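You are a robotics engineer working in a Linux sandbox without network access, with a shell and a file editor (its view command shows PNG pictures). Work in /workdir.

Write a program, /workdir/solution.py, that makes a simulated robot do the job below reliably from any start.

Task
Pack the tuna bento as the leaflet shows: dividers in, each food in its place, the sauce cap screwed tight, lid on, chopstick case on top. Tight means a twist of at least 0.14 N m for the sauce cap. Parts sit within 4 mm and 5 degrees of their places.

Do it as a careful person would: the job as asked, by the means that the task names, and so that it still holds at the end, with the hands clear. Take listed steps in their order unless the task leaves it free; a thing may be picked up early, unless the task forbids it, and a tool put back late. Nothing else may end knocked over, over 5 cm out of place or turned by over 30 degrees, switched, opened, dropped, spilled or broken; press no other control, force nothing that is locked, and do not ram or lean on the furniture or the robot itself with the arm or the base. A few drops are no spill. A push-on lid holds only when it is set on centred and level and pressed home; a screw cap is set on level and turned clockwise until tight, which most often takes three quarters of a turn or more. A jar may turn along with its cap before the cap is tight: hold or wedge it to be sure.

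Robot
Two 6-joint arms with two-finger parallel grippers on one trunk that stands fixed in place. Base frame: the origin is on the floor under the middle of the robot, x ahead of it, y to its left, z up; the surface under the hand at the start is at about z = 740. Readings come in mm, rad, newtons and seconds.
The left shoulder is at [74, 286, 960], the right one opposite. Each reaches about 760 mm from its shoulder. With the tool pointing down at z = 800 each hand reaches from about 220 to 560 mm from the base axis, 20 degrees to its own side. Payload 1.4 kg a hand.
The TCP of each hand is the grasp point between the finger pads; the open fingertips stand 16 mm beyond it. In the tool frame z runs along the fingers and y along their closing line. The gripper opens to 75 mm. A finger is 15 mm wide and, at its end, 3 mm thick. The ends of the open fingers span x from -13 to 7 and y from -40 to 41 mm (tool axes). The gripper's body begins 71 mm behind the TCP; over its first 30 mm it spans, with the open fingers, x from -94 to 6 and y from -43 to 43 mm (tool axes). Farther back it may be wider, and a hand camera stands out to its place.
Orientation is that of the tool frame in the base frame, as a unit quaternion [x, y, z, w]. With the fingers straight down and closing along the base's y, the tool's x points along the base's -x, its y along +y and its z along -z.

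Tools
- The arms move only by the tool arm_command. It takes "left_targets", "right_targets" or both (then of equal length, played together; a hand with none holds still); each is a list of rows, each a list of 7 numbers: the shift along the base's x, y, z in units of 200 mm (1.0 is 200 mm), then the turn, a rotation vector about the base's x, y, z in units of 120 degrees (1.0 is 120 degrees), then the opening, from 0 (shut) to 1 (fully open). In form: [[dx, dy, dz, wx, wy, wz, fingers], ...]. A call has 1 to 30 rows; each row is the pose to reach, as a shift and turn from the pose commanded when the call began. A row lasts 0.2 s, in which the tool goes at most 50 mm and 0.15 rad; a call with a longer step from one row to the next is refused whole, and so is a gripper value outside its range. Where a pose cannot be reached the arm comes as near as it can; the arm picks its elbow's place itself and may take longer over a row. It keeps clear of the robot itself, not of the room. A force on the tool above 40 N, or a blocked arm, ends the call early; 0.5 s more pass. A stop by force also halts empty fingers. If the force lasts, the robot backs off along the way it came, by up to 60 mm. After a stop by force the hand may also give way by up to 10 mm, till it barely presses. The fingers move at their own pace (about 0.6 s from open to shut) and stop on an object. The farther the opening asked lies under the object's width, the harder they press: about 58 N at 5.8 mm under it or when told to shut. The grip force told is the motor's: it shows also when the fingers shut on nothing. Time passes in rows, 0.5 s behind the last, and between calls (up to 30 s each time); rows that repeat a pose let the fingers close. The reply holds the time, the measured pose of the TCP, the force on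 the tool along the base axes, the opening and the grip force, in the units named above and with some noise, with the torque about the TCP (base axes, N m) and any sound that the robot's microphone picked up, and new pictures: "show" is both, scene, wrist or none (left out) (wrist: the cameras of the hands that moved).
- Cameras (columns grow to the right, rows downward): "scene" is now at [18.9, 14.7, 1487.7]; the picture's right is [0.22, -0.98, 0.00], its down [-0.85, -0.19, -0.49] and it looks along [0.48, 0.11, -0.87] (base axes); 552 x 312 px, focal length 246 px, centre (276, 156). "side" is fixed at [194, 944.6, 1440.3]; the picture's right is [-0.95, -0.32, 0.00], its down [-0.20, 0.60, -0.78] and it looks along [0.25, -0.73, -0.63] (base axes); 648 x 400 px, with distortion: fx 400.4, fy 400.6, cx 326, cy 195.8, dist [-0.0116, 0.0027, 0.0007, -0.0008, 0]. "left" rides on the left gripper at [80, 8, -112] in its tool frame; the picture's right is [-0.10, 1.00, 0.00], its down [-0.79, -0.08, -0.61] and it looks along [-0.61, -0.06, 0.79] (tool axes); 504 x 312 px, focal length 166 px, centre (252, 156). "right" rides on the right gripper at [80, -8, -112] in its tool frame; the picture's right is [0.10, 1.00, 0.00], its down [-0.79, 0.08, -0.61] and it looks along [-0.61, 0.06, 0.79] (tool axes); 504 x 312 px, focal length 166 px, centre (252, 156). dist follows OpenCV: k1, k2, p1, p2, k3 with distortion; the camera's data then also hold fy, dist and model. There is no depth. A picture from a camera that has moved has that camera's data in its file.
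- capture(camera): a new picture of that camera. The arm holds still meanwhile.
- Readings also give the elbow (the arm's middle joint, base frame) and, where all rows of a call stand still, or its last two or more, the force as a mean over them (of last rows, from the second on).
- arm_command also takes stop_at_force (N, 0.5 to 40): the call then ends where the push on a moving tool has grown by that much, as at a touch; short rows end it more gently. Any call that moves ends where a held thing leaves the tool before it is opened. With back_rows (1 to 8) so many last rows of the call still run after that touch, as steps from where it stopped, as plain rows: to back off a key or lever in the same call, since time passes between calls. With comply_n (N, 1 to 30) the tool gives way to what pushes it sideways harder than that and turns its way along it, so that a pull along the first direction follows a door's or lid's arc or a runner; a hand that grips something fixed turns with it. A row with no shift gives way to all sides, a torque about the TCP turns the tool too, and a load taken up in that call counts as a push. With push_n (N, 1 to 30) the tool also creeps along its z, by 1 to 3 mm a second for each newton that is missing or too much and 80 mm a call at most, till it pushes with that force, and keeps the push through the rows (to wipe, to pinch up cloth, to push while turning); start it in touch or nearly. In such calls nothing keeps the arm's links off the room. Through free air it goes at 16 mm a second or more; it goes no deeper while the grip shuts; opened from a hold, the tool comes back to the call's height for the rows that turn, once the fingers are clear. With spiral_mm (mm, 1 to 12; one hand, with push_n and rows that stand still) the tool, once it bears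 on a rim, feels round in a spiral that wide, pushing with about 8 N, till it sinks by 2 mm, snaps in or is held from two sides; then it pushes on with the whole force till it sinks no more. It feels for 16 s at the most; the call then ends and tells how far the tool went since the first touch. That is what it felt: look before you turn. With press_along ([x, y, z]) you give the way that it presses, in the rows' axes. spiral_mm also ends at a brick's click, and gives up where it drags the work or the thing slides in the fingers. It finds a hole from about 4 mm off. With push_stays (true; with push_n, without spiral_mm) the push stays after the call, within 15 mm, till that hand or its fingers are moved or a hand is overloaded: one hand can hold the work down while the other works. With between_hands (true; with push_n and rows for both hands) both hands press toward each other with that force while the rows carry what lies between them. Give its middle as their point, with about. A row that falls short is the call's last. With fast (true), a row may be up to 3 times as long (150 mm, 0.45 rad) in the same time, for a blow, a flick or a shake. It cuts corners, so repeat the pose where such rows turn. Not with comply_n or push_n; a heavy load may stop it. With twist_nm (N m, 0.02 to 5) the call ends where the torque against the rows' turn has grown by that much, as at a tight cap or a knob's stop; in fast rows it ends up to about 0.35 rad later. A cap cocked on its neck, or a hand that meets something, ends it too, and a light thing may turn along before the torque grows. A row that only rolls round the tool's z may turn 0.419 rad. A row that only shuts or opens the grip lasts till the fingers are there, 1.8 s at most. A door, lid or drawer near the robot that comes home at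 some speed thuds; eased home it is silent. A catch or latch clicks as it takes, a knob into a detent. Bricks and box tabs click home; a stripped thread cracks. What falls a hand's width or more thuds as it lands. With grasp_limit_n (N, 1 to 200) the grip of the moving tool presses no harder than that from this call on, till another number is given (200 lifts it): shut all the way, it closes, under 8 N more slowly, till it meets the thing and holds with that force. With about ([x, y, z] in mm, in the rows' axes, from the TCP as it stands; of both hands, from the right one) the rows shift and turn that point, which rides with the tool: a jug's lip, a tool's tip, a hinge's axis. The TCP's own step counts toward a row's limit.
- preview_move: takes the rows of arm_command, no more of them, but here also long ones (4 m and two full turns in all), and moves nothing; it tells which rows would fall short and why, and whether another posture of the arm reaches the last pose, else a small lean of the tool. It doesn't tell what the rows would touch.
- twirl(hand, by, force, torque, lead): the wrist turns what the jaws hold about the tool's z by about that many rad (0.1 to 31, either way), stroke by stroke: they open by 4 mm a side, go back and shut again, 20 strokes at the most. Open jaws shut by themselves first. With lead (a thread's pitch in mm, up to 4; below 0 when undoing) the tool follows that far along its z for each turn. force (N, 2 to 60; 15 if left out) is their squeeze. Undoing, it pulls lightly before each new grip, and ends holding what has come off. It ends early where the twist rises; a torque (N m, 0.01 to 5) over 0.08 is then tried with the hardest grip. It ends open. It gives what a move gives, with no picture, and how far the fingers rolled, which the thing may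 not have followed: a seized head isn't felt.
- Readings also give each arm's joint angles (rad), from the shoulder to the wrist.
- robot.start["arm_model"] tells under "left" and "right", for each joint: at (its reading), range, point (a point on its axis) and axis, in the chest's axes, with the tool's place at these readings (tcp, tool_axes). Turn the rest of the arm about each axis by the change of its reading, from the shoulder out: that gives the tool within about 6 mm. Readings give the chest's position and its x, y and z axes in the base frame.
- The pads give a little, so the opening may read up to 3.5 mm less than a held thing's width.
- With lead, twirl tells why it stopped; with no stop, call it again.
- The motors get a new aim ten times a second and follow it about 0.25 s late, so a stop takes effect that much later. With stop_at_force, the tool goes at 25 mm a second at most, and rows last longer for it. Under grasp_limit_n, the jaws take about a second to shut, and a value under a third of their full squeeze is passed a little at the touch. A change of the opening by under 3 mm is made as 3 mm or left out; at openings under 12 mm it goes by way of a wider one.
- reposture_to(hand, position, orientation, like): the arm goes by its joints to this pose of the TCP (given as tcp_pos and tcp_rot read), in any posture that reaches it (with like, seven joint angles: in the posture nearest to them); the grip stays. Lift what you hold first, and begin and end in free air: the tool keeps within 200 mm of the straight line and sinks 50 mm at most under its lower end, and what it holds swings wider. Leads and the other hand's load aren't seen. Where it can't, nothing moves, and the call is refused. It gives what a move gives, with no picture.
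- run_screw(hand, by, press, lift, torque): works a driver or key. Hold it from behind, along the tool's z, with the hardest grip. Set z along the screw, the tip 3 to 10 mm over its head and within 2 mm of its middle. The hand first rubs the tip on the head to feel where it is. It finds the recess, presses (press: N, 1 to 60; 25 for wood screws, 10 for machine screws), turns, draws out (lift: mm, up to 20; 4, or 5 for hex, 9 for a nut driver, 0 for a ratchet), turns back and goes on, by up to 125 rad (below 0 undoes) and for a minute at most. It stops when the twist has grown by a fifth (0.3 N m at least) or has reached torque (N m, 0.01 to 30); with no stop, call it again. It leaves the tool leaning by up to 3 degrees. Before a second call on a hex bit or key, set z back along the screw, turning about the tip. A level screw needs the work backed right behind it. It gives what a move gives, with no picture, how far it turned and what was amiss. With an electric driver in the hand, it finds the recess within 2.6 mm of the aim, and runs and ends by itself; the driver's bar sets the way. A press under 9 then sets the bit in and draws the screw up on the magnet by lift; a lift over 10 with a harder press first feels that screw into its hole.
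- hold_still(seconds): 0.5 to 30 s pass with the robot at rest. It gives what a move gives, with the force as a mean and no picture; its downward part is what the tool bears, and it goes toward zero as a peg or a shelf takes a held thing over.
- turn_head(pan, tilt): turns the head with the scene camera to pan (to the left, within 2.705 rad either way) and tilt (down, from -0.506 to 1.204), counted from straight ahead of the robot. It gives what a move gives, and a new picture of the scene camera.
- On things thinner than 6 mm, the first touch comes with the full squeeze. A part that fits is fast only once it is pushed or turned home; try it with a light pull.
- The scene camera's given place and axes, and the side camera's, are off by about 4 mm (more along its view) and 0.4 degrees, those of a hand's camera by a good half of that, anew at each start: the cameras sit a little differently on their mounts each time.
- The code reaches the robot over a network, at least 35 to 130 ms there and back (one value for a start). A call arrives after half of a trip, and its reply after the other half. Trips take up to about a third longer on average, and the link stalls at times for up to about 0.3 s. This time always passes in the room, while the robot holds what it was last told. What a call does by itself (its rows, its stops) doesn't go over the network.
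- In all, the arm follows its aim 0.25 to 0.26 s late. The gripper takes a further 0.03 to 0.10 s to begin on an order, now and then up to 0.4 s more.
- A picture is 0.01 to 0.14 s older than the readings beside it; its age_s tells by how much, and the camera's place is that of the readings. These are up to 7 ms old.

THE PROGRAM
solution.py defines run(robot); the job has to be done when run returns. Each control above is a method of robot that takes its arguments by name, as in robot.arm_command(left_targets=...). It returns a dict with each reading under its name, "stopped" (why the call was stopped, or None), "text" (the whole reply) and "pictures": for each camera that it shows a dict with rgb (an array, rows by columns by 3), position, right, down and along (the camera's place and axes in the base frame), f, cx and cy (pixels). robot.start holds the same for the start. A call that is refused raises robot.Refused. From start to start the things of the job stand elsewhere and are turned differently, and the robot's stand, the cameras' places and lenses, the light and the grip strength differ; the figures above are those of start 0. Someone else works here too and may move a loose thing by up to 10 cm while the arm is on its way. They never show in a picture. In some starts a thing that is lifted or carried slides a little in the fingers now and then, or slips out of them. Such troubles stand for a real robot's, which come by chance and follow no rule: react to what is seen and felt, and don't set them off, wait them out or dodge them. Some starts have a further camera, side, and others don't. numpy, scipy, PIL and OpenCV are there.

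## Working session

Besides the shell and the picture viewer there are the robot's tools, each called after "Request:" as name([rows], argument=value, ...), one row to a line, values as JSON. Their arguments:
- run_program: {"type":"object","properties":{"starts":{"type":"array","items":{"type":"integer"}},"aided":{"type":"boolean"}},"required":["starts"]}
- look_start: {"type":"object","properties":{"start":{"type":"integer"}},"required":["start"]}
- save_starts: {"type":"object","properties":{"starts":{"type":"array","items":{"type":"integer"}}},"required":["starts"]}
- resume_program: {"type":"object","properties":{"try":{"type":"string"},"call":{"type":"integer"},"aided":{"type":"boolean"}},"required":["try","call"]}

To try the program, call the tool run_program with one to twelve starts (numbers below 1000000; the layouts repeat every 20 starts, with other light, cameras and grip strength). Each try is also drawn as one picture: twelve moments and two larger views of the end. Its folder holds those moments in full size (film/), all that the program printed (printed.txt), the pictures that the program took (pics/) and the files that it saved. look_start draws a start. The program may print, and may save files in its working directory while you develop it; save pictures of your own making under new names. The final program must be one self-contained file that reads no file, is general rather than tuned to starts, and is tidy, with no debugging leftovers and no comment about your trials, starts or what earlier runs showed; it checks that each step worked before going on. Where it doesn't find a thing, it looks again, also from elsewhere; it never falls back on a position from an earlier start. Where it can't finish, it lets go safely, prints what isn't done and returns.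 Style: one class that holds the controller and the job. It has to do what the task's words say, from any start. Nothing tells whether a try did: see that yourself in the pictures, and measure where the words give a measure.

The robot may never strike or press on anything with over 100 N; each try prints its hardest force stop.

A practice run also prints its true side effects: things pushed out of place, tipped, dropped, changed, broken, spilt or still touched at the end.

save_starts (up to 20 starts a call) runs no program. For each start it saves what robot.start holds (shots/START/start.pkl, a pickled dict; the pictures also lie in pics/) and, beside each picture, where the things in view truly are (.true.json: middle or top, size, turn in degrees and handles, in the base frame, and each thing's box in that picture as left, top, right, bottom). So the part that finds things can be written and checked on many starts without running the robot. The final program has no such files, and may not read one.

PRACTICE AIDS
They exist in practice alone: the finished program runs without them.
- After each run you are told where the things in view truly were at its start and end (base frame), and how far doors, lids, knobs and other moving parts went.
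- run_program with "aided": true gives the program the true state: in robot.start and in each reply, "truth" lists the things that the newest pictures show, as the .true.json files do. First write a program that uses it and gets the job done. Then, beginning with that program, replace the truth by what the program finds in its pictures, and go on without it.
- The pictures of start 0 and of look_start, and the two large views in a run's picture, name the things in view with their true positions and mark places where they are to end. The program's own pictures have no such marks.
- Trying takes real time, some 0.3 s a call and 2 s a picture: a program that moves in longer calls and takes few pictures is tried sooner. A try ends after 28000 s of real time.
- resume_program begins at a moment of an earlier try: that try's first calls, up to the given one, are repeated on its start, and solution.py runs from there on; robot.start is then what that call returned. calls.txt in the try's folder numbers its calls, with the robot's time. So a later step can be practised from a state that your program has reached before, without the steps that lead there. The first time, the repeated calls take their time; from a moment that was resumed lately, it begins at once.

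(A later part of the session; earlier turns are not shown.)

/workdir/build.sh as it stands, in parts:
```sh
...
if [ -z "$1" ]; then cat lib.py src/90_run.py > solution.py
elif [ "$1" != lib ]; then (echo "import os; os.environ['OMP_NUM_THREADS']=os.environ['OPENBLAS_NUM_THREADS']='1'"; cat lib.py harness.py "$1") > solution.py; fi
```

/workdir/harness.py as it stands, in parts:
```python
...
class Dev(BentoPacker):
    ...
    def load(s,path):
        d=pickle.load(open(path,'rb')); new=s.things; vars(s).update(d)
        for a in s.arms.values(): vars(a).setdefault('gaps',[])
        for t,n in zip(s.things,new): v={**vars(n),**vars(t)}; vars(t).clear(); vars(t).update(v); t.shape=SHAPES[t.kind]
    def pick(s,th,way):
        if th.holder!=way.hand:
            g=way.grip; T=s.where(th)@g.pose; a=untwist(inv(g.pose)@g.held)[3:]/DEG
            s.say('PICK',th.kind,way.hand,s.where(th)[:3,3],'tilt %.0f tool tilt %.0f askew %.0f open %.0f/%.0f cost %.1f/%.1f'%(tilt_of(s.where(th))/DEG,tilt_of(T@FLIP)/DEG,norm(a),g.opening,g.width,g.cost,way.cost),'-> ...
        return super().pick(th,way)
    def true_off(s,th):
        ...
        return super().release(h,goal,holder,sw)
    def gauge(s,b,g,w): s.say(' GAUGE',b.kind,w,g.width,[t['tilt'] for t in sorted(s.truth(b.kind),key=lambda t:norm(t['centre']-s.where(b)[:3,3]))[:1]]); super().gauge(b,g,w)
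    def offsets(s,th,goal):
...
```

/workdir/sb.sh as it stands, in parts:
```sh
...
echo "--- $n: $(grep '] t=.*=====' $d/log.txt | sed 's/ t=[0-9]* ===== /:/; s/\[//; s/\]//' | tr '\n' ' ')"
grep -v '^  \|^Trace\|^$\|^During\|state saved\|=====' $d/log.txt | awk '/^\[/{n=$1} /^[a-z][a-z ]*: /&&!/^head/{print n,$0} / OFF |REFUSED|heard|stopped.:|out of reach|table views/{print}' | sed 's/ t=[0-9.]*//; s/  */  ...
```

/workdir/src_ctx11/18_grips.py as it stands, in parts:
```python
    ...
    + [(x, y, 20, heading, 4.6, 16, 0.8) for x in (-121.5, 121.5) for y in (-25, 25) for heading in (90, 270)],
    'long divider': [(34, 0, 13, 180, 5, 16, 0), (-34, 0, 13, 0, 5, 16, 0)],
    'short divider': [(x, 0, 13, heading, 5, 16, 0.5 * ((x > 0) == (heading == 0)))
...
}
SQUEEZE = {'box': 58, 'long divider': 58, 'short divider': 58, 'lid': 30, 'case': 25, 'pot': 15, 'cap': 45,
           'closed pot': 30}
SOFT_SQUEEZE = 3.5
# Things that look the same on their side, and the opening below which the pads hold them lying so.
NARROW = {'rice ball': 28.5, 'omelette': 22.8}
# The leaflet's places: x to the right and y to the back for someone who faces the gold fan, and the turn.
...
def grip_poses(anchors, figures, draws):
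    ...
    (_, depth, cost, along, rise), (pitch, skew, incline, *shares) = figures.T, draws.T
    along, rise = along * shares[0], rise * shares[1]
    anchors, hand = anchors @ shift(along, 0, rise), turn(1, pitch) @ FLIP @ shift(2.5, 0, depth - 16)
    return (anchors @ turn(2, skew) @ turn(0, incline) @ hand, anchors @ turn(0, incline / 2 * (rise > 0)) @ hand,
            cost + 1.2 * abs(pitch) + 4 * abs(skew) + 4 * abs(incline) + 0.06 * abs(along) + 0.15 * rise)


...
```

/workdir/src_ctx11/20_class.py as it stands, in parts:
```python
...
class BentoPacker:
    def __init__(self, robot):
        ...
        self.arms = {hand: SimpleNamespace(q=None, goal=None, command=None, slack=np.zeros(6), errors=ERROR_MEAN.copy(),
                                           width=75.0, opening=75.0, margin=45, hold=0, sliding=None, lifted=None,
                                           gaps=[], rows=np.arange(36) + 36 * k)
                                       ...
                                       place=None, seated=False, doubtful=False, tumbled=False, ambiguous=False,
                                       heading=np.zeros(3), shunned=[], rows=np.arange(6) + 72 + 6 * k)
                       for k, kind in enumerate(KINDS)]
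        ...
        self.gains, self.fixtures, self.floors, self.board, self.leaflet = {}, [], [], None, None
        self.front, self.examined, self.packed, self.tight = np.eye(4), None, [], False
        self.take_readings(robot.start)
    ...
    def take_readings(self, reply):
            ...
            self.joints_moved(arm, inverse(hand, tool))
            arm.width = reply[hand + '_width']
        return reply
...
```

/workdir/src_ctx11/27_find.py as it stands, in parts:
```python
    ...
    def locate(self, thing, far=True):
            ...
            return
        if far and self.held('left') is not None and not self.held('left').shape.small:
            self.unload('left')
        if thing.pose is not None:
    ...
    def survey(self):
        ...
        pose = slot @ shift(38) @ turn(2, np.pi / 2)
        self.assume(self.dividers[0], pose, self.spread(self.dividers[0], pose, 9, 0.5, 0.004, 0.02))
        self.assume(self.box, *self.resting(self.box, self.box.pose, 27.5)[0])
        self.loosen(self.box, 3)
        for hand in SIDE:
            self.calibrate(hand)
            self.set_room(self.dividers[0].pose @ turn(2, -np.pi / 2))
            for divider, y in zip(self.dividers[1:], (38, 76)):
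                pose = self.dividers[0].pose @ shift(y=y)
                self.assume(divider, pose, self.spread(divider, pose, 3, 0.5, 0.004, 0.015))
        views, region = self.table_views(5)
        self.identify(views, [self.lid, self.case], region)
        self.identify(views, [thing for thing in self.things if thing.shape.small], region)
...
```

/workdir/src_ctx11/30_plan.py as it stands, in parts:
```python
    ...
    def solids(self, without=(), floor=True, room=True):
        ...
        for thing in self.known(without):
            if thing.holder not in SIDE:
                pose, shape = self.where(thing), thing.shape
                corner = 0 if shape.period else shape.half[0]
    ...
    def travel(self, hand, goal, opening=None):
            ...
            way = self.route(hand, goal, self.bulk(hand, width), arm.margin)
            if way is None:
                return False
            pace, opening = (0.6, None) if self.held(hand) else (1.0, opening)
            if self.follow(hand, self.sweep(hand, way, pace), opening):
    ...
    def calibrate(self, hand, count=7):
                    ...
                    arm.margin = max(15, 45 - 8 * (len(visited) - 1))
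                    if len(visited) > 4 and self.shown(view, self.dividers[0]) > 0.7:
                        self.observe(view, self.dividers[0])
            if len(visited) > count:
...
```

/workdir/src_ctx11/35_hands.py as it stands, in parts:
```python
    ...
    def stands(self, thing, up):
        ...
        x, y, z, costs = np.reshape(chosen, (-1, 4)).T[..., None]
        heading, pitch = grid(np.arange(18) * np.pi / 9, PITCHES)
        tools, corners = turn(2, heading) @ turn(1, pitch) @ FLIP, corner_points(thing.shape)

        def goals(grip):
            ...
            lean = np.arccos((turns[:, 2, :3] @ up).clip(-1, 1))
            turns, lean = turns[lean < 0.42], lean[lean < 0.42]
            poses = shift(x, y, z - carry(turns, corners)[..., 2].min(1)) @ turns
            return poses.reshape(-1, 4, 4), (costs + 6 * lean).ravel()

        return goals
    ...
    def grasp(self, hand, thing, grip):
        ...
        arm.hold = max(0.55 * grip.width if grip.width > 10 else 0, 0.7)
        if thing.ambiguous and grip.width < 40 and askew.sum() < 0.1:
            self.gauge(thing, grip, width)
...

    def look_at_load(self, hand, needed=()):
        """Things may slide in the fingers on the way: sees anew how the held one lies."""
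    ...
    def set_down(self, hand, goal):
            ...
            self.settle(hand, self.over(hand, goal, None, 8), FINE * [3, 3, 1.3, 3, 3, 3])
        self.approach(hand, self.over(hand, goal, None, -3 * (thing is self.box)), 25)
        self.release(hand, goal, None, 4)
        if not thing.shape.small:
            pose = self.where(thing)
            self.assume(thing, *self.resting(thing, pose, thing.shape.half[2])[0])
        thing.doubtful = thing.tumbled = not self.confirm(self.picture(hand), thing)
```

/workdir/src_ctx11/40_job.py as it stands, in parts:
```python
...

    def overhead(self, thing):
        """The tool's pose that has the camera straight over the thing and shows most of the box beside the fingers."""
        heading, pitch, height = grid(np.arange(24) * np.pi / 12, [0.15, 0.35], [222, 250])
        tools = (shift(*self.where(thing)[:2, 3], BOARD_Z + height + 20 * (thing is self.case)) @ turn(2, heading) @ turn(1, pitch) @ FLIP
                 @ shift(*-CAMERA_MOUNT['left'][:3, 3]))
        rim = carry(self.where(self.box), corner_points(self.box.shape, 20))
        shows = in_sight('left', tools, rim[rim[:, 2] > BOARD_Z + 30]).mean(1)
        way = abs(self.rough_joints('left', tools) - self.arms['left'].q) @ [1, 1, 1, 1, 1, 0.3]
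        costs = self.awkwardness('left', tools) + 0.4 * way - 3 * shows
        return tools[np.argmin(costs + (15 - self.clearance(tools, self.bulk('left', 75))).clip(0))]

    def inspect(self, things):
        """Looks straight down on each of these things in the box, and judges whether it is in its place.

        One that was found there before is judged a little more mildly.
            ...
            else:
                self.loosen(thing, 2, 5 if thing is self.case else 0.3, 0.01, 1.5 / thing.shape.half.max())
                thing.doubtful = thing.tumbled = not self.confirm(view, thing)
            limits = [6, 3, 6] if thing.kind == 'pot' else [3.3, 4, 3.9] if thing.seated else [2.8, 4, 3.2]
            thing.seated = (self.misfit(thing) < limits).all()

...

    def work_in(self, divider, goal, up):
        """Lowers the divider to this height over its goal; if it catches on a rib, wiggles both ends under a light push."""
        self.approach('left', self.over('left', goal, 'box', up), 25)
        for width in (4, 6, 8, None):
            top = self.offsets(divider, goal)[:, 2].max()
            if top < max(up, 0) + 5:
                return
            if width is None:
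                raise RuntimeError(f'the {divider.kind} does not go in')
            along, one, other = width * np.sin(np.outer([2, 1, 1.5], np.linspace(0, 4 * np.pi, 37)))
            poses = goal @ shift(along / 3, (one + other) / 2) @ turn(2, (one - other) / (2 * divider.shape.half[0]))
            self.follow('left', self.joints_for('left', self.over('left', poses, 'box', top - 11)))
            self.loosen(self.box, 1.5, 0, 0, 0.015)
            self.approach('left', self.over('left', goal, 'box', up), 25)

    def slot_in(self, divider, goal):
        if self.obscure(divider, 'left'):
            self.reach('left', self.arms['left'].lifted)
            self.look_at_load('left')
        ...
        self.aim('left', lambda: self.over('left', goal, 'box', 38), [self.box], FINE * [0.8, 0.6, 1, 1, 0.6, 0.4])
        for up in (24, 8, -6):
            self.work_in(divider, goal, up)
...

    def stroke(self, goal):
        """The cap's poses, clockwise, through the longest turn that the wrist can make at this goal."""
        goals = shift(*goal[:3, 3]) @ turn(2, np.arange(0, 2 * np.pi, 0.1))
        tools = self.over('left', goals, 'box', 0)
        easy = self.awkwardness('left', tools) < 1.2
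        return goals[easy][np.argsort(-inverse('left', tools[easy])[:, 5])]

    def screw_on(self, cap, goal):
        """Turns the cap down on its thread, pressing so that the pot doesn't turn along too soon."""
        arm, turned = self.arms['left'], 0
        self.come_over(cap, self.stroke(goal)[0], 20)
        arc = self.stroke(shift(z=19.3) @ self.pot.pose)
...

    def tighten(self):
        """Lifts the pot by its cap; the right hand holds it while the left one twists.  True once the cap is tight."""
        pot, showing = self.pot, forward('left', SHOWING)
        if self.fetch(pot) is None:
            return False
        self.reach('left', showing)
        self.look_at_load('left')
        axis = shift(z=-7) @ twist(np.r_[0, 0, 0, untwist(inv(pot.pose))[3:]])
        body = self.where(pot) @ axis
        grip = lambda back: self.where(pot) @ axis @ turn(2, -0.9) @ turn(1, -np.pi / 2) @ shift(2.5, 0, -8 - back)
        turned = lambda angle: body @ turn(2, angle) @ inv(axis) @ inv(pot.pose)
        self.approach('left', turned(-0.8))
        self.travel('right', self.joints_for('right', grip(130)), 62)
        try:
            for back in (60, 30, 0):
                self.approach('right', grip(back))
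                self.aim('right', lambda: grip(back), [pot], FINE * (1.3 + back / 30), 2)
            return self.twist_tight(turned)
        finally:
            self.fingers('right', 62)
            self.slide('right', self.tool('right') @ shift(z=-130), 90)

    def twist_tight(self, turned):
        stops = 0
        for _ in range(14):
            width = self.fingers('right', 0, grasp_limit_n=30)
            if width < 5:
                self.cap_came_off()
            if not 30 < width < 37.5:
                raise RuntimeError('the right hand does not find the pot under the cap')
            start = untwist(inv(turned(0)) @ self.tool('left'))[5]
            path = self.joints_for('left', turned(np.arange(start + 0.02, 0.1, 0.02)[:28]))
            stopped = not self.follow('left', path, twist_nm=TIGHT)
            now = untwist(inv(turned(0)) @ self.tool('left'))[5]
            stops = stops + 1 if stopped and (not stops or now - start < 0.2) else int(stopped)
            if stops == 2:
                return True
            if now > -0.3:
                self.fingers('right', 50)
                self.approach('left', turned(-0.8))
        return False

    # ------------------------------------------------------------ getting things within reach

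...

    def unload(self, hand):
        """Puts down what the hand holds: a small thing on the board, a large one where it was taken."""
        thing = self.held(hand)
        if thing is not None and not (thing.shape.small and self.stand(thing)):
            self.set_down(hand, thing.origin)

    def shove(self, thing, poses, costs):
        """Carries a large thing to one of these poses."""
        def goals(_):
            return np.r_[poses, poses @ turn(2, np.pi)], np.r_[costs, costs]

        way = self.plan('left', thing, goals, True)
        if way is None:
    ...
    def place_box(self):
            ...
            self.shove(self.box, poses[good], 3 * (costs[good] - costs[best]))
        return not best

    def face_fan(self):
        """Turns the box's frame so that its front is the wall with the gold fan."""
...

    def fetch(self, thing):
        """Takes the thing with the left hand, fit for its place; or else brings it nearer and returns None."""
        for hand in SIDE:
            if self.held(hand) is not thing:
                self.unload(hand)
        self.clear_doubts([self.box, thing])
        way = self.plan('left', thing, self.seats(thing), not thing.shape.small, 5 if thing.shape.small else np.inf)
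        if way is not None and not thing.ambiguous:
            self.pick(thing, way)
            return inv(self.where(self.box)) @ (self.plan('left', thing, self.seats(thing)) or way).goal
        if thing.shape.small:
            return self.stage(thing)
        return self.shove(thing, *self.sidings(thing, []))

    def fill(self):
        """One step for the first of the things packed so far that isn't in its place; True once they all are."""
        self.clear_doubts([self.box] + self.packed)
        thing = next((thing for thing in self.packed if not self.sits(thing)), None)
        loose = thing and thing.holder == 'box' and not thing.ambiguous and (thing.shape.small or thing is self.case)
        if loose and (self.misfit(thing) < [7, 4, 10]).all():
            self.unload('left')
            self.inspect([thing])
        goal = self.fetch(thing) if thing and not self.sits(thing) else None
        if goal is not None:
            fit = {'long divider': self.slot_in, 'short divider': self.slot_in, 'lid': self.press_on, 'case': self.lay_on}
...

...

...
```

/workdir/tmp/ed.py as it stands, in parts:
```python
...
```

View /workdir/tmp/a.png

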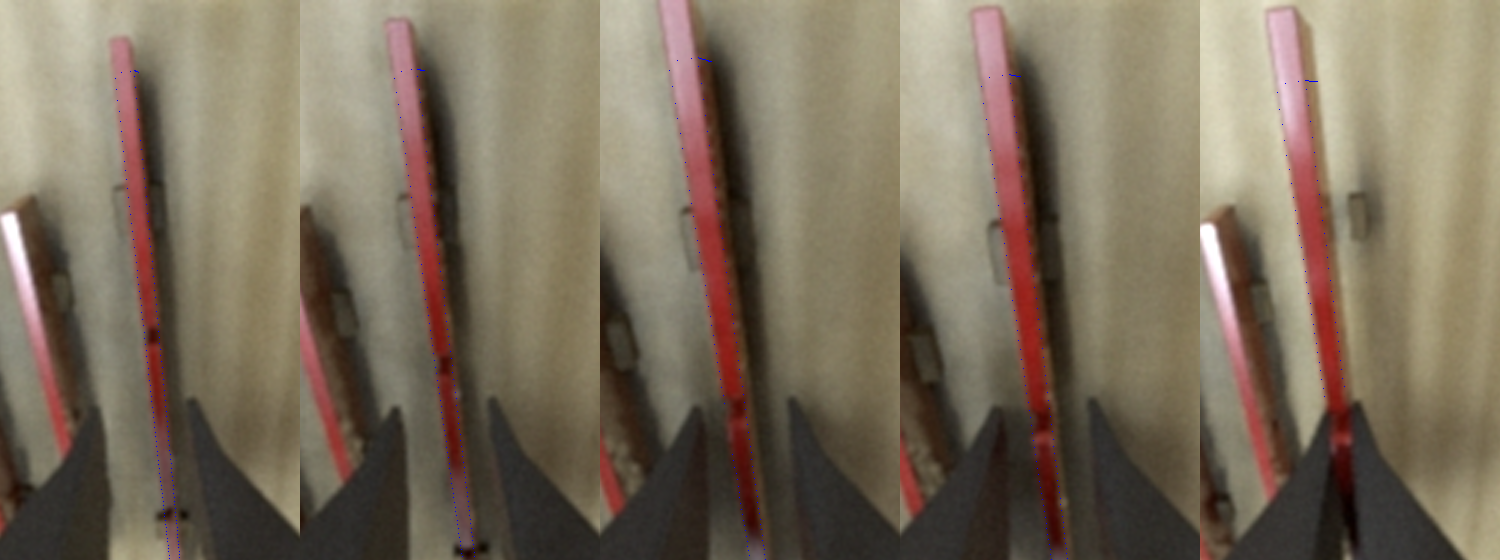

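```bash
cd /workdir && cat > tmp/e6.py <<'E'
from ed import *
# ---- survey
sub('src/27_find.py','''        self.assume(self.dividers[0], pose, self.spread(self.dividers[0], pose, 9, 0.5, 0.004, 0.02))
        self.assume(self.box, *self.resting(self.box, self.box.pose, 27.5)[0])
        self.loosen(self.box, 3)
        for hand in SIDE:
            self.calibrate(hand)
            self.set_room(self.dividers[0].pose @ turn(2, -np.pi / 2))
            for divider, y in zip(self.dividers[1:], (38, 76)):
                pose = self.dividers[0].pose @ shift(y=y)
                self.assume(divider, pose, self.spread(divider, pose, 3, 0.5, 0.004, 0.015))
        views, region = self.table_views(5)
''','''        head_error = np.zeros((len(self.cov), 2))
        for thing, pose, yaw in ((self.dividers[0], pose, 0.02), (self.box, self.box.pose, 0.04)):
            pose = shift(*pose[:2, 3], BOARD_Z + thing.shape.half[2]) @ turn(2, yaw_of(pose))
            self.assume(thing, pose, self.spread(thing, pose, 4, 0.5, 0.003, yaw))
            head_error[thing.rows[:3]] = 8 * pose[:2, :3].T
        self.cov += head_error @ head_error.T
        for hand in SIDE:
            self.calibrate(hand)
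            self.set_room(self.dividers[0].pose @ turn(2, -np.pi / 2))
            for divider, y in zip(self.dividers[1:], (38, 76)):
                pose = self.dividers[0].pose @ shift(y=y)
                self.assume(divider, pose, self.spread(divider, pose, 4, 0.5, 0.004, 0.015))
        views, region = self.table_views(5)
        self.set_room(self.dividers[0].pose @ turn(2, -np.pi / 2))
''')
sub('src/30_plan.py','''                    if len(visited) > 4 and self.shown(view, self.dividers[0]) > 0.7:
''','''                    steep = unit((self.camera(view) - self.dividers[0].pose)[:3, 3])[2] > 0.6
                    if len(visited) > 4 and steep and self.shown(view, self.dividers[0]) > 0.7:
''')
# ---- grips
sub('src/18_grips.py',"""    'long divider': [(34""","""    'divided box': [(0, y, 20, heading, 4.6, 16, 0) for y in (-85.8, 85.8) for heading in (0, 180)],
    'long divider': [(34""")
sub('src/18_grips.py',"""SQUEEZE = {'box': 58, 'long divider': 58, 'short divider': 58, 'lid': 30, 'case': 25, 'pot': 15, 'cap': 45,
           'closed pot': 30}""","""SQUEEZE = {'box': 58, 'divided box': 58, 'long divider': 58, 'short divider': 58, 'lid': 30, 'case': 25, 'pot': 15,
           'cap': 45, 'closed pot': 30}""")
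sub('src/18_grips.py',"""# Things that look the same on their side, and the opening below which the pads hold them lying so.
NARROW = {'rice ball': 28.5, 'omelette': 22.8}""","""# Things that look the same on their side, and the width below which they lie so between the pads.
NARROW = {'rice ball': 29.85, 'omelette': 24.0}""")
sub('src/18_grips.py',"""    along, rise = along * shares[0], rise * shares[1]
    anchors, hand = anchors @ shift(along, 0, rise), turn(1, pitch) @ FLIP @ shift(2.5, 0, depth - 16)
""","""    corner = (7 * abs(np.sin(pitch)) - depth * (1 - np.cos(pitch))).clip(0) * (rise == 0)
    along, rise = along * shares[0], rise * shares[1]
    anchors, hand = anchors @ shift(along, 0, rise + corner), turn(1, pitch) @ FLIP @ shift(2.5, 0, depth - 16)
""")
# ---- state
sub('src/20_class.py',"width=75.0, opening=75.0, margin=45,","width=75.0, squeeze=0, opening=75.0, margin=45,")
sub('src/20_class.py',"heading=np.zeros(3), shunned=[], rows","heading=np.zeros(3), shunned=[], tries=0, rows")
sub('src/20_class.py',"self.front, self.examined, self.packed, self.tight = np.eye(4), None, [], False","self.front, self.examined, self.packed, self.tight, self.box_cost = np.eye(4), None, [], False, np.inf")
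sub('src/20_class.py',"arm.width = reply[hand + '_width']","arm.width, arm.squeeze = reply[hand + '_width'], reply[hand + '_grip_force']")
sub('src/27_find.py',"""        if far and self.held('left') is not None and not self.held('left').shape.small:
""","""        if far and any(self.held('left') is each for each in (self.box, self.lid)):
""")
sub('src/30_plan.py',"""            if thing.holder not in SIDE:
                pose, shape""","""            if thing.holder not in SIDE and not (thing.holder == 'box' and self.box in without):
                pose, shape""")
# ---- hands
sub('src/35_hands.py',"""        heading, pitch = grid(np.arange(18) * np.pi / 9, PITCHES)
        tools, corners = turn(2, heading) @ turn(1, pitch) @ FLIP, corner_points(thing.shape)
""","""        heading, incline, pitch = grid(np.arange(18) * np.pi / 9, [0, -0.3, 0.3][:3 if thing.ambiguous else 1], PITCHES)
        tools, corners = turn(2, heading) @ turn(0, incline) @ turn(1, pitch) @ FLIP, corner_points(thing.shape)
""")
sub('src/35_hands.py',"""            turns, lean = turns[lean < 0.42], lean[lean < 0.42]
            poses = shift(x, y, z - carry(turns, corners)[..., 2].min(1)) @ turns
            return poses.reshape(-1, 4, 4), (costs + 6 * lean).ravel()
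""","""            some = lean < np.where(incline, 0.15, 0.42)
            poses = shift(x, y, z - carry(turns[some], corners)[..., 2].min(1)) @ turns[some]
            return poses.reshape(-1, 4, 4), (costs + (6 * lean + abs(incline))[some]).ravel()
""")
between('src/35_hands.py',"        if thing.ambiguous and grip.width < 40 and askew.sum()","    def look_at_load",'''        if thing.kind == 'rice ball' and askew.sum() >= 0.1:
            thing.ambiguous = True
        if thing.ambiguous and grip.width < 40:
            self.gauge(thing, grip, askew.sum() < 0.1)
        thing.tumbled, thing.seated, thing.shunned = False, False, []

    def gauge(self, thing, grip, straight_on):
        """A thing that looks the same on its side is then narrower between the pads.  One that is held by its
        corners is wider; it is taken to be rolled a little, so that it gets set down off that edge."""
        arm, roll = self.arms[thing.holder], np.eye(4)
        width = arm.width + 0.25 * arm.squeeze
        if width > 2 * thing.shape.half[0] + 2:
            roll = turn(1, 0.3)
        elif straight_on:
            thing.ambiguous = False
            roll = turn(1, np.pi / 2 * ((width < NARROW[thing.kind]) != (grip.width < NARROW[thing.kind])))
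        axes, cov = np.kron(np.eye(2), roll[:3, :3]), self.cov[np.ix_(thing.rows, thing.rows)]
        self.assume(thing, self.where(thing) @ roll, axes.T @ cov @ axes, thing.holder)
        arm.sliding = axes.T @ arm.sliding @ axes

    def find_end(self, hand, divider):
        """Looks straight down on a divider's end, which tells where it is along its length."""
        eye = (inv(self.where(divider)) @ self.tool(hand) @ CAMERA_MOUNT[hand])[0, 3]
        way = self.where(divider)[:3, 0] * (np.sign(eye) * (divider.shape.half[0] + 8) - eye)
        self.slide(hand, shift(*way) @ self.tool(hand))
        view = self.look(hand, [divider])
        off = lengthwise(view, divider.shape, inv(self.camera(view)) @ self.where(divider))
        if abs(off) > 2:
            divider.pose = divider.pose @ shift(off)
            self.cov[divider.rows[0], divider.rows[0]] += 6

    def take(self, thing, way):
        """Comes down on the thing and closes the fingers on it."""
        hand, grip = way.hand, way.grip
        at = lambda up: backed(self.where(thing) @ grip.pose, up)
        by_box = thing is not self.box and distances(at(0)[:3, 3], [(self.where(self.box), self.box.shape.half, 0)]) < 59
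        watch = [self.box] * bool(by_box) + [thing]
        self.reach(hand, at(HOVER), grip.opening)
        fresh, self.examined = self.examined is thing, None
        view = self.look(hand, [thing] * (not fresh), watch if fresh else watch[:-1])
        self.look_round(view, self.where(thing)[:3, 3], [thing])
        if thing in self.dividers:
            self.find_end(hand, thing)
        if np.isinf(self.crowding(at(0)[None], grip.width, thing)[0] + self.awkwardness(hand, at(0))):
            raise RuntimeError(f'the {thing.kind} has to be taken another way')
        thing.shunned.append(at(0))
        top = carry(self.where(thing), corner_points(thing.shape))[:, 2].max()
        near = min(top + 7 - (at(0) @ [0, 0, 16, 1])[2], HOVER - 10)
        self.approach(hand, at(near))
        self.aim(hand, lambda: at(near), watch, FINE * max(1, (grip.opening - grip.width) / 9))
        self.approach(hand, at(0), 40)
        self.aim(hand, lambda: at(0), watch, FINE * 1.3, 1)
        if norm(self.miss(hand, at(0))[:3]) > 6:
            thing.doubtful = True
            raise RuntimeError(f'the fingers do not get round the {thing.kind}')
        thing.origin = self.where(thing)
        self.grasp(hand, thing, grip)

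    def pick(self, thing, way):
        if thing.holder != way.hand:
            self.take(thing, way)
            self.withdraw(way.hand, HOVER + 25 * (thing is self.box))
            self.arms[way.hand].lifted = self.tool(way.hand)
            if not self.obscure(thing, way.hand):
                self.look_at_load(way.hand)

''')
sub('src/35_hands.py',"""        self.approach(hand, self.over(hand, goal, None, -3 * (thing is self.box)), 25)
        self.release(hand, goal, None, 4)
""","""        self.approach(hand, self.over(hand, goal, None, -3 * (thing is self.box)), 25)
        self.leave(hand, goal)

    def leave(self, hand, goal):
        \"\"\"Lets go of the load on the board or the table, and sees that it stays there.\"\"\"
        thing = self.held(hand)
        self.release(hand, goal, None, 4)
""")
# ---- job
between('src/40_job.py',"    def overhead","    def inspect",'''    def overhead(self, thing):
        """The tool's pose that has the camera straight over the thing, and shows it and most of the box."""
        heading, pitch, height = grid(np.arange(24) * np.pi / 12, [0.15, 0.35], [222, 250])
        tools = (shift(*self.where(thing)[:2, 3], BOARD_Z + height + 20 * (thing is self.case))
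                 @ turn(2, heading) @ turn(1, pitch) @ FLIP @ shift(*-CAMERA_MOUNT['left'][:3, 3]))
        rim = carry(self.where(self.box), corner_points(self.box.shape, 20))
        shows = in_sight('left', tools, rim[rim[:, 2] > BOARD_Z + 30]).mean(1)
        if thing is self.case:
            shows += 2 * in_sight('left', tools, carry(self.where(thing), corner_points(thing.shape, 60))).all(1)
        way = abs(self.rough_joints('left', tools) - self.arms['left'].q) @ [1, 1, 1, 1, 1, 0.3]
        costs = self.awkwardness('left', tools) + 0.4 * way - 3 * shows
        return tools[np.argmin(costs + (15 - self.clearance(tools, self.bulk('left', 75))).clip(0))]

''')
sub('src/40_job.py',"self.loosen(thing, 2, 5 if thing is self.case else 0.3,","self.loosen(thing, 2, 2.5 if thing is self.case else 0.3,")
sub('src/40_job.py',"""            limits = [6, 3, 6] if thing.kind == 'pot' else [3.3, 4, 3.9] if thing.seated else [2.8, 4, 3.2]
""","""            limits = [6, 3, 6] if thing.kind == 'pot' else [3.3, 5.5, 3.9] if thing.seated else [2.8, 5.5, 3.2]
""")
between('src/40_job.py',"    def work_in","    def slot_in",'''    def work_in(self, divider, goal, up):
        """Lowers the divider to this height over its goal, or pushes it home if that is below 0.
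        Where it catches on a rib, both its ends are wiggled under a light push."""
        self.approach('left', self.over('left', goal, 'box', up), 25)
        for width in (4, 7, 10, None):
            top = self.offsets(divider, goal)[:, 2].max()
            if top < max(up + 5, 3.5):
                return
            if width is None:
                raise RuntimeError(f'the {divider.kind} does not go in')
            along, one, other = width * np.sin(np.outer([2, 1, 1.5], np.linspace(0, 4 * np.pi, 37)))
            poses = goal @ shift(along / 3, (one + other) / 2) @ turn(2, (one - other) / (2 * divider.shape.half[0]))
            self.follow('left', self.joints_for('left', self.over('left', poses, 'box', top - 9)))
            self.loosen(self.box, 1.5, 0, 0, 0.015)
            self.approach('left', self.over('left', goal, 'box', up), 25)

''')
sub('src/40_job.py',"self.reach('left', self.arms['left'].lifted)","self.reach('left', shift(z=30) @ self.arms['left'].lifted)")
sub('src/40_job.py',"for up in (24, 8, -6):","for up in (20, 6, -16):")
between('src/40_job.py',"    def stroke","    def screw_on",'''    def stroke(self, goal):
        """The cap's poses, clockwise, through the longest turn that the wrist can make at this goal."""
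        goals = shift(*goal[:3, 3]) @ turn(2, np.arange(0, 2 * np.pi, 0.1))
        tools = self.over('left', goals, 'box', 0)
        costs = self.awkwardness('left', tools)
        easy = costs < max(1.2, costs.min() + 0.6)
        if easy.sum() < 8:
            raise RuntimeError('the wrist cannot turn the cap there')
        return goals[easy][np.argsort(-inverse('left', tools[easy])[:, 5])]

''')
between('src/40_job.py',"    def tighten","    # ------------------------------------------------------------ getting things",'''    def tighten(self):
        """Lifts the pot by its cap; the right hand holds it while the left one twists.  True once the cap is tight."""
        pot = self.pot
        if self.fetch(pot) is None:
            return False
        self.reach('left', forward('left', SHOWING))
        self.look_at_load('left')
        axis = shift(z=-12) @ twist(np.r_[0, 0, 0, untwist(inv(pot.pose))[3:]])
        body = self.where(pot) @ axis
        turned = lambda angle: body @ turn(2, angle) @ inv(axis) @ inv(pot.pose)
        grip = lambda back, lower=0: (self.where(pot) @ axis @ turn(2, -0.9) @ turn(1, -np.pi / 2)
                                      @ shift(2.5 + lower, 0, -9 - back))
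        self.approach('left', turned(-0.8))
        self.travel('right', self.joints_for('right', grip(130)), 62)
        try:
            for back, lower in ((60, 0), (30, 0), (0, 0), (0, 3), (0, 6)):
                self.approach('right', grip(back, lower))
                self.aim('right', lambda: grip(back, lower), [pot], FINE * (1.3 + back / 30), 2)
                if not back and self.hold_pot():
                    return self.twist_tight(turned)
            raise RuntimeError('the right hand does not find the pot under the cap')
        finally:
            self.fingers('right', 62)
            self.slide('right', self.tool('right') @ shift(z=-130), 90)

    def hold_pot(self):
        """Closes the right hand on the pot.  It opens again if it meets the cap, which is wider."""
        width = self.fingers('right', 0, grasp_limit_n=30)
        if width < 5:
            self.cap_came_off()
        if not 30 < width < 35.9:
            self.fingers('right', 62)
        return 30 < width < 35.9

    def twist_tight(self, turned):
        """Twists stroke by stroke, till the torque has stopped the wrist twice at about the same angle."""
        stops = 0
        for _ in range(14):
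            start = untwist(inv(turned(0)) @ self.tool('left'))[5]
            path = self.joints_for('left', turned(np.arange(start + 0.02, 0.1, 0.02)[:28]))
            stopped = not self.follow('left', path, twist_nm=TIGHT)
            now = untwist(inv(turned(0)) @ self.tool('left'))[5]
            stops = stops + 1 if stopped and (not stops or now - start < 0.2) else int(stopped)
            if stops == 2:
                return True
            if now > -0.3:
                self.fingers('right', 50)
                self.approach('left', turned(-0.8))
                if not self.hold_pot():
                    break
        return False

''')
between('src/40_job.py',"    def unload","    def shove",'''    def unload(self, hand):
        """Puts down what the hand holds at a free spot, or else where it was taken."""
        thing = self.held(hand)
        if thing is None or thing.shape.small and self.stand(thing):
            return
        way = None
        if not (thing.shape.small or thing is self.box):
            poses, costs = self.sidings(thing, [])
            way = self.plan(hand, thing, either_way(poses, costs))
        self.set_down(hand, thing.origin if way is None else way.goal)

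''')
between('src/40_job.py',"    def shove","        if way is None:\n            thing.doubtful = thing.holder not in SIDE\n            raise RuntimeError(f'the {thing.kind} cannot be moved')",'''    def shove(self, thing, poses, costs):
        """Carries a large thing to one of these poses."""
        goals = either_way(poses, costs)
        way = self.plan('left', thing, goals, True)
''')
open('src/18_grips.py','a').write('''
def either_way(poses, costs):
    """The goals for a large thing that may have these poses or be turned end for end."""
    return lambda grip: (np.r_[poses, poses @ turn(2, np.pi)], np.r_[costs, costs])

''')
sub('src/40_job.py',"""        return not best

""",'''        self.box_cost = self.box_costs(poses[best][None])[0]
        return not best

    def drag_box(self):
        """Slides the box with its contents back into easier reach, if there is a free way."""
        box, start = self.box, self.where(self.box)
        x, y, yaw = grid(np.arange(-120, 121, 15), np.arange(-120, 121, 15), np.arange(-4, 5) * 0.2)
        on_way = lambda share, k: shift(share * x[k], share * y[k]) @ start @ turn(2, share * yaw[k])
        poses, solids = on_way(1, slice(None)), self.solids([box], floor=False)
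        costs = self.box_costs(poses) + (self.beyond_board(self.footprint(box, poses)).max(1) + 5).clip(0) / 12
        costs += 0.004 * np.hypot(x, y) + 0.5 * abs(yaw)
        now = self.box_costs(start[None])[0]
        some = np.flatnonzero(costs < now - 0.5)
        needed = min(distances(self.footprint(box, start), solids).min() - 1, 12)
        for share in (1, 0.75, 0.5, 0.25):
            some = some[distances(self.footprint(box, on_way(share, some)), solids).min(1) > needed]
        way = self.plan('left', box, lambda grip: (poses[some], 3 * costs[some]), True) if len(some) else None
        if way is not None:
            self.take(box, way)
            self.slide('left', self.over('left', way.goal, None, 1), 30)
            self.leave('left', way.goal)
        self.box_cost = self.box_costs(self.where(box)[None])[0]

''')
between('src/40_job.py',"    def fetch","    def fill",'''    def fetch(self, thing):
        """Takes the thing with the left hand, fit for its place; or else brings it nearer and returns None."""
        for hand in SIDE:
            if self.held(hand) is not thing:
                self.unload(hand)
        self.clear_doubts([self.box, thing])
        strayed = self.box.shape.lined and self.box_costs(self.where(self.box)[None])[0] > self.box_cost + 1.5
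        if strayed and (thing.shape.small or thing.holder != 'left'):
            self.unload('left')
            return self.drag_box()
        bound = (2.5 if thing is self.lid else 5) + 3 * max(thing.tries - thing.shape.small, 0)
        way = self.plan('left', thing, self.seats(thing), not thing.shape.small, bound)
        thing.tries += way is None
        if way is not None and not thing.ambiguous:
            self.pick(thing, way)
            thing.tries = 0
            return inv(self.where(self.box)) @ (self.plan('left', thing, self.seats(thing)) or way).goal
        if thing.shape.small:
            self.stage(thing)
        elif thing.holder == 'left' or thing not in self.dividers:
            self.shove(thing, *self.sidings(thing, []))
        return None

''')
between('src/40_job.py',"    def back_off","    def pack",'''    def back_off(self):
        """Lifts the hands off the work.  A large thing may have swung in the fingers, so it is lifted further."""
        for hand in SIDE:
            thing = self.held(hand)
            large = thing is not None and not thing.shape.small
            if self.tool(hand)[2, 3] < BOARD_Z + 85 + 30 * large:
                with suppress(RuntimeError):
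                    self.withdraw(hand, HOVER + 35 * large)
                if large:
                    self.cov[np.ix_(thing.rows, thing.rows)] += 16 * self.arms[hand].sliding

''')
sub('harness.py',"def gauge(s,b,g,w): s.say(' GAUGE',b.kind,w,g.width,","def gauge(s,b,g,w): s.say(' GAUGE',b.kind,'%.1f'%(s.arms[b.holder].width+.25*s.arms[b.holder].squeeze),g.width,")
sub('harness.py',"    def pick(s,th,way):\n        if th.holder!=way.hand:\n","    def hold_pot(s):\n        s.fingers('right',0,grasp_limit_n=30); s.say(' HOLD POT',s.arms['right'].width); return super().hold_pot()\n    def drag_box(s): s.say('DRAG',s.where(s.box)[:3,3],s.box_cost,s.box_costs(s.where(s.box)[None])); super().drag_box(); s.say(' dragged',s.where(s.box)[:3,3],s.box_cost)\n    def take(s,th,way):\n        if th.holder!=way.hand:\n")
sub('harness.py',"return super().pick(th,way)","return super().take(th,way)")
sub('harness.py',"LIMIT=2","LIMIT=5")
sub('harness.py',"        for a in s.arms.values(): vars(a).setdefault('gaps',[])","        for a in s.arms.values(): vars(a).setdefault('gaps',[]); vars(a).setdefault('squeeze',0)")
E
python tmp/e6.py && ./build.sh exp/j1.py && cat mock.py | head -70
```

```text
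"""kinematic mock: python mock.py START...  (runs solution.py with vision stubbed)"""
import os,sys,pickle,json,time; os.environ['OMP_NUM_THREADS']=os.environ['OPENBLAS_NUM_THREADS']='1'
sys.path.insert(0,'/workdir'); os.makedirs('/workdir/tmp/mock',exist_ok=True); os.chdir('/workdir/tmp/mock')
import solution as S; from solution import *
class Mock:
    class Refused(Exception): pass
    def __init__(s,n):
        s.start=pickle.load(open(f'/workdir/shots/{n}/start.pkl','rb')); s.t=0; s.n=n
        s.start['truth']=pickle.load(open('/workdir/tmp/truths.pkl','rb'))[n]
        p=S.BentoPacker(SimpleNamespace(start=s.start)); s.cmd={h:a.q.copy() for h,a in p.arms.items()}; s.q={h:q.copy() for h,q in s.cmd.items()}; s.w={h:75. for h in SIDE}; s.want=0
    def reply(s):
        r=dict(t=s.t,stopped=None,pictures={},text='')
        for h,q in s.q.items():
            k=SIDE[h]; r[h+'_joint angles']=[-k*q[0],q[1],0,q[2],q[3],k*q[4]+np.pi/2,k*q[5]]; r[h+'_tcp_pos']=forward(h,q)[:3,3]; r[h+'_width']=s.w[h]; r[h+'_ft_force']=[0,0,0]; r[h+'_torque']=[0,0,0]
        return r
    def reposture_to(s,hand,position,orientation):
        T=shift(*position); T[:3,:3]=Rotation.from_quat(orientation).as_matrix(); s.cmd[hand]=inverse(hand,T); s.t+=.8; return s.reply()
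    def arm_command(s,**kw):
        for h in SIDE:
            rows=np.array(kw.get(h+'_targets',[]))
            if len(rows):
                T0=forward(h,s.cmd[h]); prev=T0; s.t+=.2*len(rows)+.6
                for r in rows:
                    T=twist(np.r_[0,0,0,r[3:6]*120*DEG])@T0; T[:3,3]=T0[:3,3]+r[:3]*200; d=untwist(inv(prev)@T); prev=T
                    assert norm(d[:3])<=50 and norm(d[3:])<=.15,d
                    q=s.cmd[h]=inverse(h,T); q=q+JOINT_SINK; lag=friction_lag(h,q); s.q[h]=np.clip(s.q[h],q-lag,q+lag)
                    assert joint_margin(q)>-.03,('out of reach',h,q)
                s.w[h]=r[6]*75 or s.want
        return s.reply()
    def capture(s,camera): s.t+=.3; return dict(pictures={camera:None})
    def turn_head(s,**k): return s.reply()
    def twirl(s,**k): return s.reply()
    def hold_still(s,**k): return s.reply()
S.MOCK=True
S.Dev.view_of=lambda s,c,p:SimpleNamespace(hand=c,q=s.arms[c].q,slack=s.arms[c].slack,n=0)
S.Dev.observe=lambda s,v,t,*a,**k:True
S.Dev.shown=lambda s,v,t:0
S.centre_on=lambda v,sh,p:(p,1)
def look_for(s,thing,*a): thing.doubtful=False; return True
S.Dev.look_for=look_for
_f=S.Dev.face_fan
S.Dev.face_fan=lambda s:True
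S.Dev.twist_tight=lambda s,t:True
_g=S.Dev.grasp
def grasp(s,hand,thing,grip): s.robot._r.want=27.5 if getattr(thing,'lies',0) and grip.width<40 else min(grip.width,37 if 'closed' in thing.kind else 99); return _g(s,hand,thing,grip)
S.Dev.grasp=grasp
def survey(s):
    n=s.robot._r.n; arms=s.arms; s.load(f'/workdir/runs/{"023" if n<10 else "024"}_start{n}/survey.state'); s.arms=arms
    for a in arms.values(): a.margin=15
    for h in SIDE: s.arms[h].errors[:]=0
    T=s.robot.start['truth']; off=s.dividers[0].pose[:3,3]-[t for t in T if t['name']=='long divider'][0]['centre']; off[2]=0
    for th in s.things[1:3]+s.things[6:]:
        if th.pose is None: th.pose=shift(430,-300,767.8)@turn(1,np.pi/2)
        th.pose=shift(*-off)@th.pose; th.tumbled=False
    keep={id(t):t.pose for t in s.things}; s.from_truth(); s.set_room(s.dividers[0].pose@turn(2,np.pi/2))
    s.pot.pose=shift(*s.pot.pose[:2,3],767.8 if n in(11,18) else 764.5)@turn(1,np.pi/2*(n in(11,18)))
    for th in s.things[6:17]:
        t=min(s.truth(th.kind),key=lambda t:norm(t['centre']-th.pose[:3,3])); b=s.beyond_board(th.pose[:3,3]); out=unit(s.beyond_board(th.pose[:3,3]+np.eye(3))-b)
        if t['tilt']==90 and th.kind=='rice ball': continue
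        if t['tilt']==90 and th.kind=='tuna': th.pose=th.pose@turn(1,np.pi/2)
        elif t['tilt']: th.pose[:3,:3]=Rotation.from_rotvec(t['tilt']*DEG*np.cross([0,0,1],out)).as_matrix()@th.pose[:3,:3]
    for th in s.things:
        if th.kind=='rice ball' and s.beyond_board(th.pose[:3,3])>-14:
            a=th.pose[:3,0]@s.outward(th.pose[:3,3]); th.ambiguous=abs(a)>.45; th.pose=th.pose@turn(2,np.pi*(a<0)); th.lies=min(s.truth(th.kind),key=lambda t:norm(t['centre']-th.pose[:3,3]))['tilt']==90
    for h in SIDE: s.park(h)
S.Dev.survey=survey
if __name__=='__main__':
    for n in sys.argv[1:]:
        t0=time.time(); m=Mock(int(n)); print('== start',n); S.run(m); print(f'   sim {m.t:.0f} s, cpu {time.time()-t0:.0f} s')
```

```bash
cd /workdir && python - <<'E'
import sys; sys.path.insert(0,'tmp')
from ed import *
sub('mock.py',"r[h+'_ft_force']=[0,0,0];","r[h+'_ft_force']=[0,0,0]; r[h+'_grip_force']=0;")
sub('mock.py',"S.Dev.twist_tight=","S.lengthwise=lambda *a:0\nS.Dev.hold_pot=lambda s:True\n_p=S.Dev.pack\ndef pack(s,kind):\n    if kind==os.environ.get('PUSH'): s.box.pose=shift(85,-35)@s.box.pose@turn(2,.65)\n    _p(s,kind)\nS.Dev.pack=pack\nS.Dev.twist_tight=")
E
(PUSH=omelette timeout 560 python mock.py 7 > tmp/m1.txt 2>&1 &) ; timeout 560 python mock.py 3 > tmp/m2.txt 2>&1; sleep 20; for f in tmp/m1.txt tmp/m2.txt; do grep -v "release\|grasp miss\|height\|SITS\|state saved" $f | sed 's/ t=[0-9.]*//; s/  */ /g' | cut -c1-170 | grep -v "PICK \(tuna\|roll\|ginger\|bean\|short\)" | head -60; done
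```

```text
== start 7
[0] ===== survey
[4] ===== box
[4] PICK box left [541. 205. 777.] tilt 0 tool tilt 0 askew 0 open 25/5 cost 0.0/0.0 -> [507.8 268.1 777.5] yaw 91 tilt 0
[21] ===== dividers
[21] PICK long divider left [386. 221. 767.] tilt 0 tool tilt 0 askew 0 open 25/5 cost 0.0/0.0 -> [507.7 268.2 777. ] yaw 91 tilt 0
[105] ===== fan
[105] ===== tuna
[191] ===== omelette
[191] DRAG [592.7 233.2 777.5] 0.6349187002758306 [20.9]
[191] PICK divided box left [592.7 233.2 777.5] tilt 0 tool tilt 4 askew 0 open 25/5 cost 0.1/3.1 -> [487.7 248.2 777.5] yaw 82 tilt 0
[203] dragged [487.8 248.1 777.5] 0.178588479539202
[203] PICK omelette right [ 440. -184. 761.] tilt 0 tool tilt 0 askew 0 open 62/42 cost 0.1/0.8 -> [369.4 2.7 761. ] yaw 0 tilt 0
[220] PICK omelette left [369.3 2.7 761. ] tilt 0 tool tilt 0 askew 0 open 62/42 cost 0.4/0.7 -> [453.6 317.3 771. ] yaw 82 tilt 0
[243] PICK omelette right [ 490. -179. 761.] tilt 0 tool tilt 0 askew 0 open 62/42 cost 0.1/0.8 -> [369.4 2.7 761. ] yaw -180 tilt 0
[259] PICK omelette left [369.3 2.7 761. ] tilt 0 tool tilt 0 askew 0 open 62/42 cost 0.4/0.9 -> [458.1 351. 771. ] yaw 82 tilt 0
[283] ===== rice
[283] PICK rice ball right [538. -6. 764.] tilt 0 tool tilt 25 askew 0 open 68/48 cost 1.2/1.7 -> [369.4 2.7 764.5] yaw 20 tilt 0
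[300] PICK rice ball left [369.4 2.6 764.5] tilt 0 tool tilt 0 askew 0 open 68/48 cost 0.1/1.1 -> [432.1 155.7 774.5] yaw 82 tilt 0
[323] PICK rice ball right [644. 12. 755.] tilt 0 tool tilt 45 askew 0 open 68/48 cost 4.5/5.0 -> [369.4 2.7 764.5] yaw 40 tilt 0
[339] PICK rice ball left [369.3 2.6 764.5] tilt 0 tool tilt 0 askew 0 open 51/31 cost 0.1/0.8 -> [369.4 2.7 764.5] yaw 90 tilt 0
[347] GAUGE rice ball 27.5 31.0 [0.0]
[356] PICK rice ball left [303.6 325.8 765.5] tilt 90 tool tilt 0 askew 0 open 49/29 cost 0.2/0.7 -> [369.4 2.7 765.5] yaw 90 tilt 90
[371] PICK rice ball left [303.7 325.6 765.5] tilt 90 tool tilt 33 askew 0 open 68/48 cost 1.8/3.5 -> [369.4 2.7 767.4] yaw 20 tilt 12
[387] PICK rice ball left [338.2 410.1 764.5] tilt 0 tool tilt 0 askew 0 open 68/48 cost 0.1/1.0 -> [436.8 191.4 774.5] yaw -98 tilt 0
[411] ===== cups
[492] ===== rolls
[541] ===== pot
[541] PICK pot left [ 293.7 -175.2 764.5] tilt 0 tool tilt 8 askew 0 open 56/36 cost 1.0/1.5 -> [541.1 322.7 774.5] yaw -143 tilt 0
[564] ===== cap
[564] PICK cap left [327.6 60.4 755.4] tilt 0 tool tilt 0 askew 0 open 59/39 cost 0.3/0.3 -> [541. 322.8 793.8] yaw -98 tilt 0
[610] PICK closed pot left [541.2 314.9 776.8] tilt 0 tool tilt 0 askew 0 open 59/39 cost 0.0/0.0 -> [541.1 322.7 776.8] yaw -173 tilt 0
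[647] ===== check
[671] ===== lid
[671] PICK lid left [442. 655. 761.] tilt 0 tool tilt 16 askew 0 open 53/33 cost 0.3/0.3 -> [487.8 248.1 810. ] yaw 82 tilt 0
[698] ===== case
[698] PICK case left [450.5 447. 759.3] tilt 1 tool tilt 1 askew 0 open 42/22 cost 0.8/0.8 -> [487.8 248.1 818. ] yaw 82 tilt 0
[722] done case real 37 cpu 37
 sim 1238 s, cpu 37 s
== start 3
[0] ===== survey
[4] ===== box
[4] PICK lid left [524. 598. 761.] tilt 0 tool tilt 45 askew 0 open 53/33 cost 0.9/3.6 -> [407.6 803. 751. ] yaw -90 tilt 0
[21] PICK case left [490.7 418.9 759.9] tilt 0 tool tilt 0 askew 0 open 42/22 cost 0.0/1.4 -> [347.6 413. 759. ] yaw 90 tilt 0
[37] PICK box left [562. 217. 777.] tilt 0 tool tilt 0 askew 0 open 25/5 cost 0.0/0.0 -> [467.6 503. 777.5] yaw -75 tilt 0
[53] ===== dividers
[53] PICK long divider left [435. 218. 767.] tilt 0 tool tilt 0 askew 0 open 25/5 cost 0.0/0.0 -> [467.5 502.9 777. ] yaw 105 tilt 0
[139] ===== fan
[139] ===== tuna
[242] ===== omelette
[242] PICK omelette right [ 615. -102. 761.] tilt 0 tool tilt 35 askew 0 open 46/26 cost 1.1/2.0 -> [390.6 12. 761. ] yaw -90 tilt 0
[258] PICK omelette left [390.5 11.9 761. ] tilt 0 tool tilt 0 askew 0 open 62/42 cost 0.4/0.7 -> [525.6 452.3 771. ] yaw -75 tilt 0
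[282] PICK omelette right [ 560. -200. 761.] tilt 0 tool tilt 16 askew 0 open 46/26 cost 0.7/1.5 -> [390.6 12. 761. ] yaw 90 tilt 0
[298] PICK omelette left [390.6 12. 761. ] tilt 0 tool tilt 0 askew 0 open 62/42 cost 0.4/0.7 -> [534.4 419.4 771. ] yaw -75 tilt 0
[323] ===== rice
[323] PICK rice ball right [689. -12. 755.] tilt 0 tool tilt 47 askew 16 open 39/31 cost 6.2/7.6 -> [390.6 12. 765.8] yaw -91 tilt 3
[331] GAUGE rice ball 27.5 31.0 [90.0]
[340] PICK rice ball left [390.6 11.9 764.5] tilt 0 tool tilt 0 askew 0 open 51/31 cost 0.1/1.1 -> [390.6 12. 764.5] yaw -90 tilt 0
[348] GAUGE rice ball 27.5 31.0 [90.0]
[356] PICK rice ball left [438.5 216.1 765.5] tilt 90 tool tilt 33 askew 0 open 68/48 cost 1.4/3.5 -> [390.6 12. 767.4] yaw -0 tilt 12
[372] PICK rice ball left [438.5 216. 764.5] tilt 0 tool tilt 8 askew 0 open 68/48 cost 0.5/2.2 -> [483.4 609.7 774.5] yaw -75 tilt 0
[393] PICK rice ball right [ 636. -213. 764.] tilt 0 tool tilt 35 askew 0 open 51/31 cost 1.4/2.3 -> [390.6 12. 764.5] yaw -90 tilt 0
[401] GAUGE rice ball 31.0 31.0 [0.0]
[409] PICK rice ball left [390.5 11.9 764.5] tilt 0 tool tilt 16 askew 0 open 68/48 cost 1.0/1.9 -> [492.8 574.9 774.5] yaw 105 tilt 0
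[437] ===== cups
[501] ===== rolls
[548] ===== pot
[548] PICK pot left [337.3 -31.4 764.5] tilt 0 tool tilt 0 askew 0 open 56/36 cost 0.1/0.5 -> [447. 413.6 774.5] yaw -60 tilt 0
[570] ===== cap
[570] PICK cap right [ 449.9 -113.2 755.2] tilt 0 tool tilt 0 askew 0 open 59/39 cost 0.3/0.6 -> [354.6 24. 754.8] yaw 0 tilt 0
[587] PICK cap left [354.4 24.1 754.8] tilt 0 tool tilt 0 askew 0 open 59/39 cost 0.5/0.5 -> [446.9 413.6 793.8] yaw 45 tilt 0
[634] PICK closed pot left [448.2 408. 776.8] tilt 0 tool tilt 0 askew 0 open 59/39 cost 0.0/0.0 -> [447. 413.6 776.8] yaw -15 tilt 0
[670] ===== check
[694] ===== lid
[694] PICK lid left [407.6 802.9 751. ] tilt 0 tool tilt 37 askew 1 open 53/33 cost 1.7/2.9 -> [557.6 203. 761. ] yaw 90 tilt 0
[712] PICK lid left [557.6 202.9 761. ] tilt 0 tool tilt 0 askew 0 open 53/33 cost 0.0/0.0 -> [467.5 502.9 810. ] yaw -75 tilt 0
[740] ===== case
[740] PICK case left [347.6 412.8 759. ] tilt 0 tool tilt 0 askew 0 open 42/22 cost 0.5/0.5 -> [467.5 502.9 818. ] yaw 105 tilt 0
[763] done case real 73 cpu 72
 sim 1335 s, cpu 73 s
```

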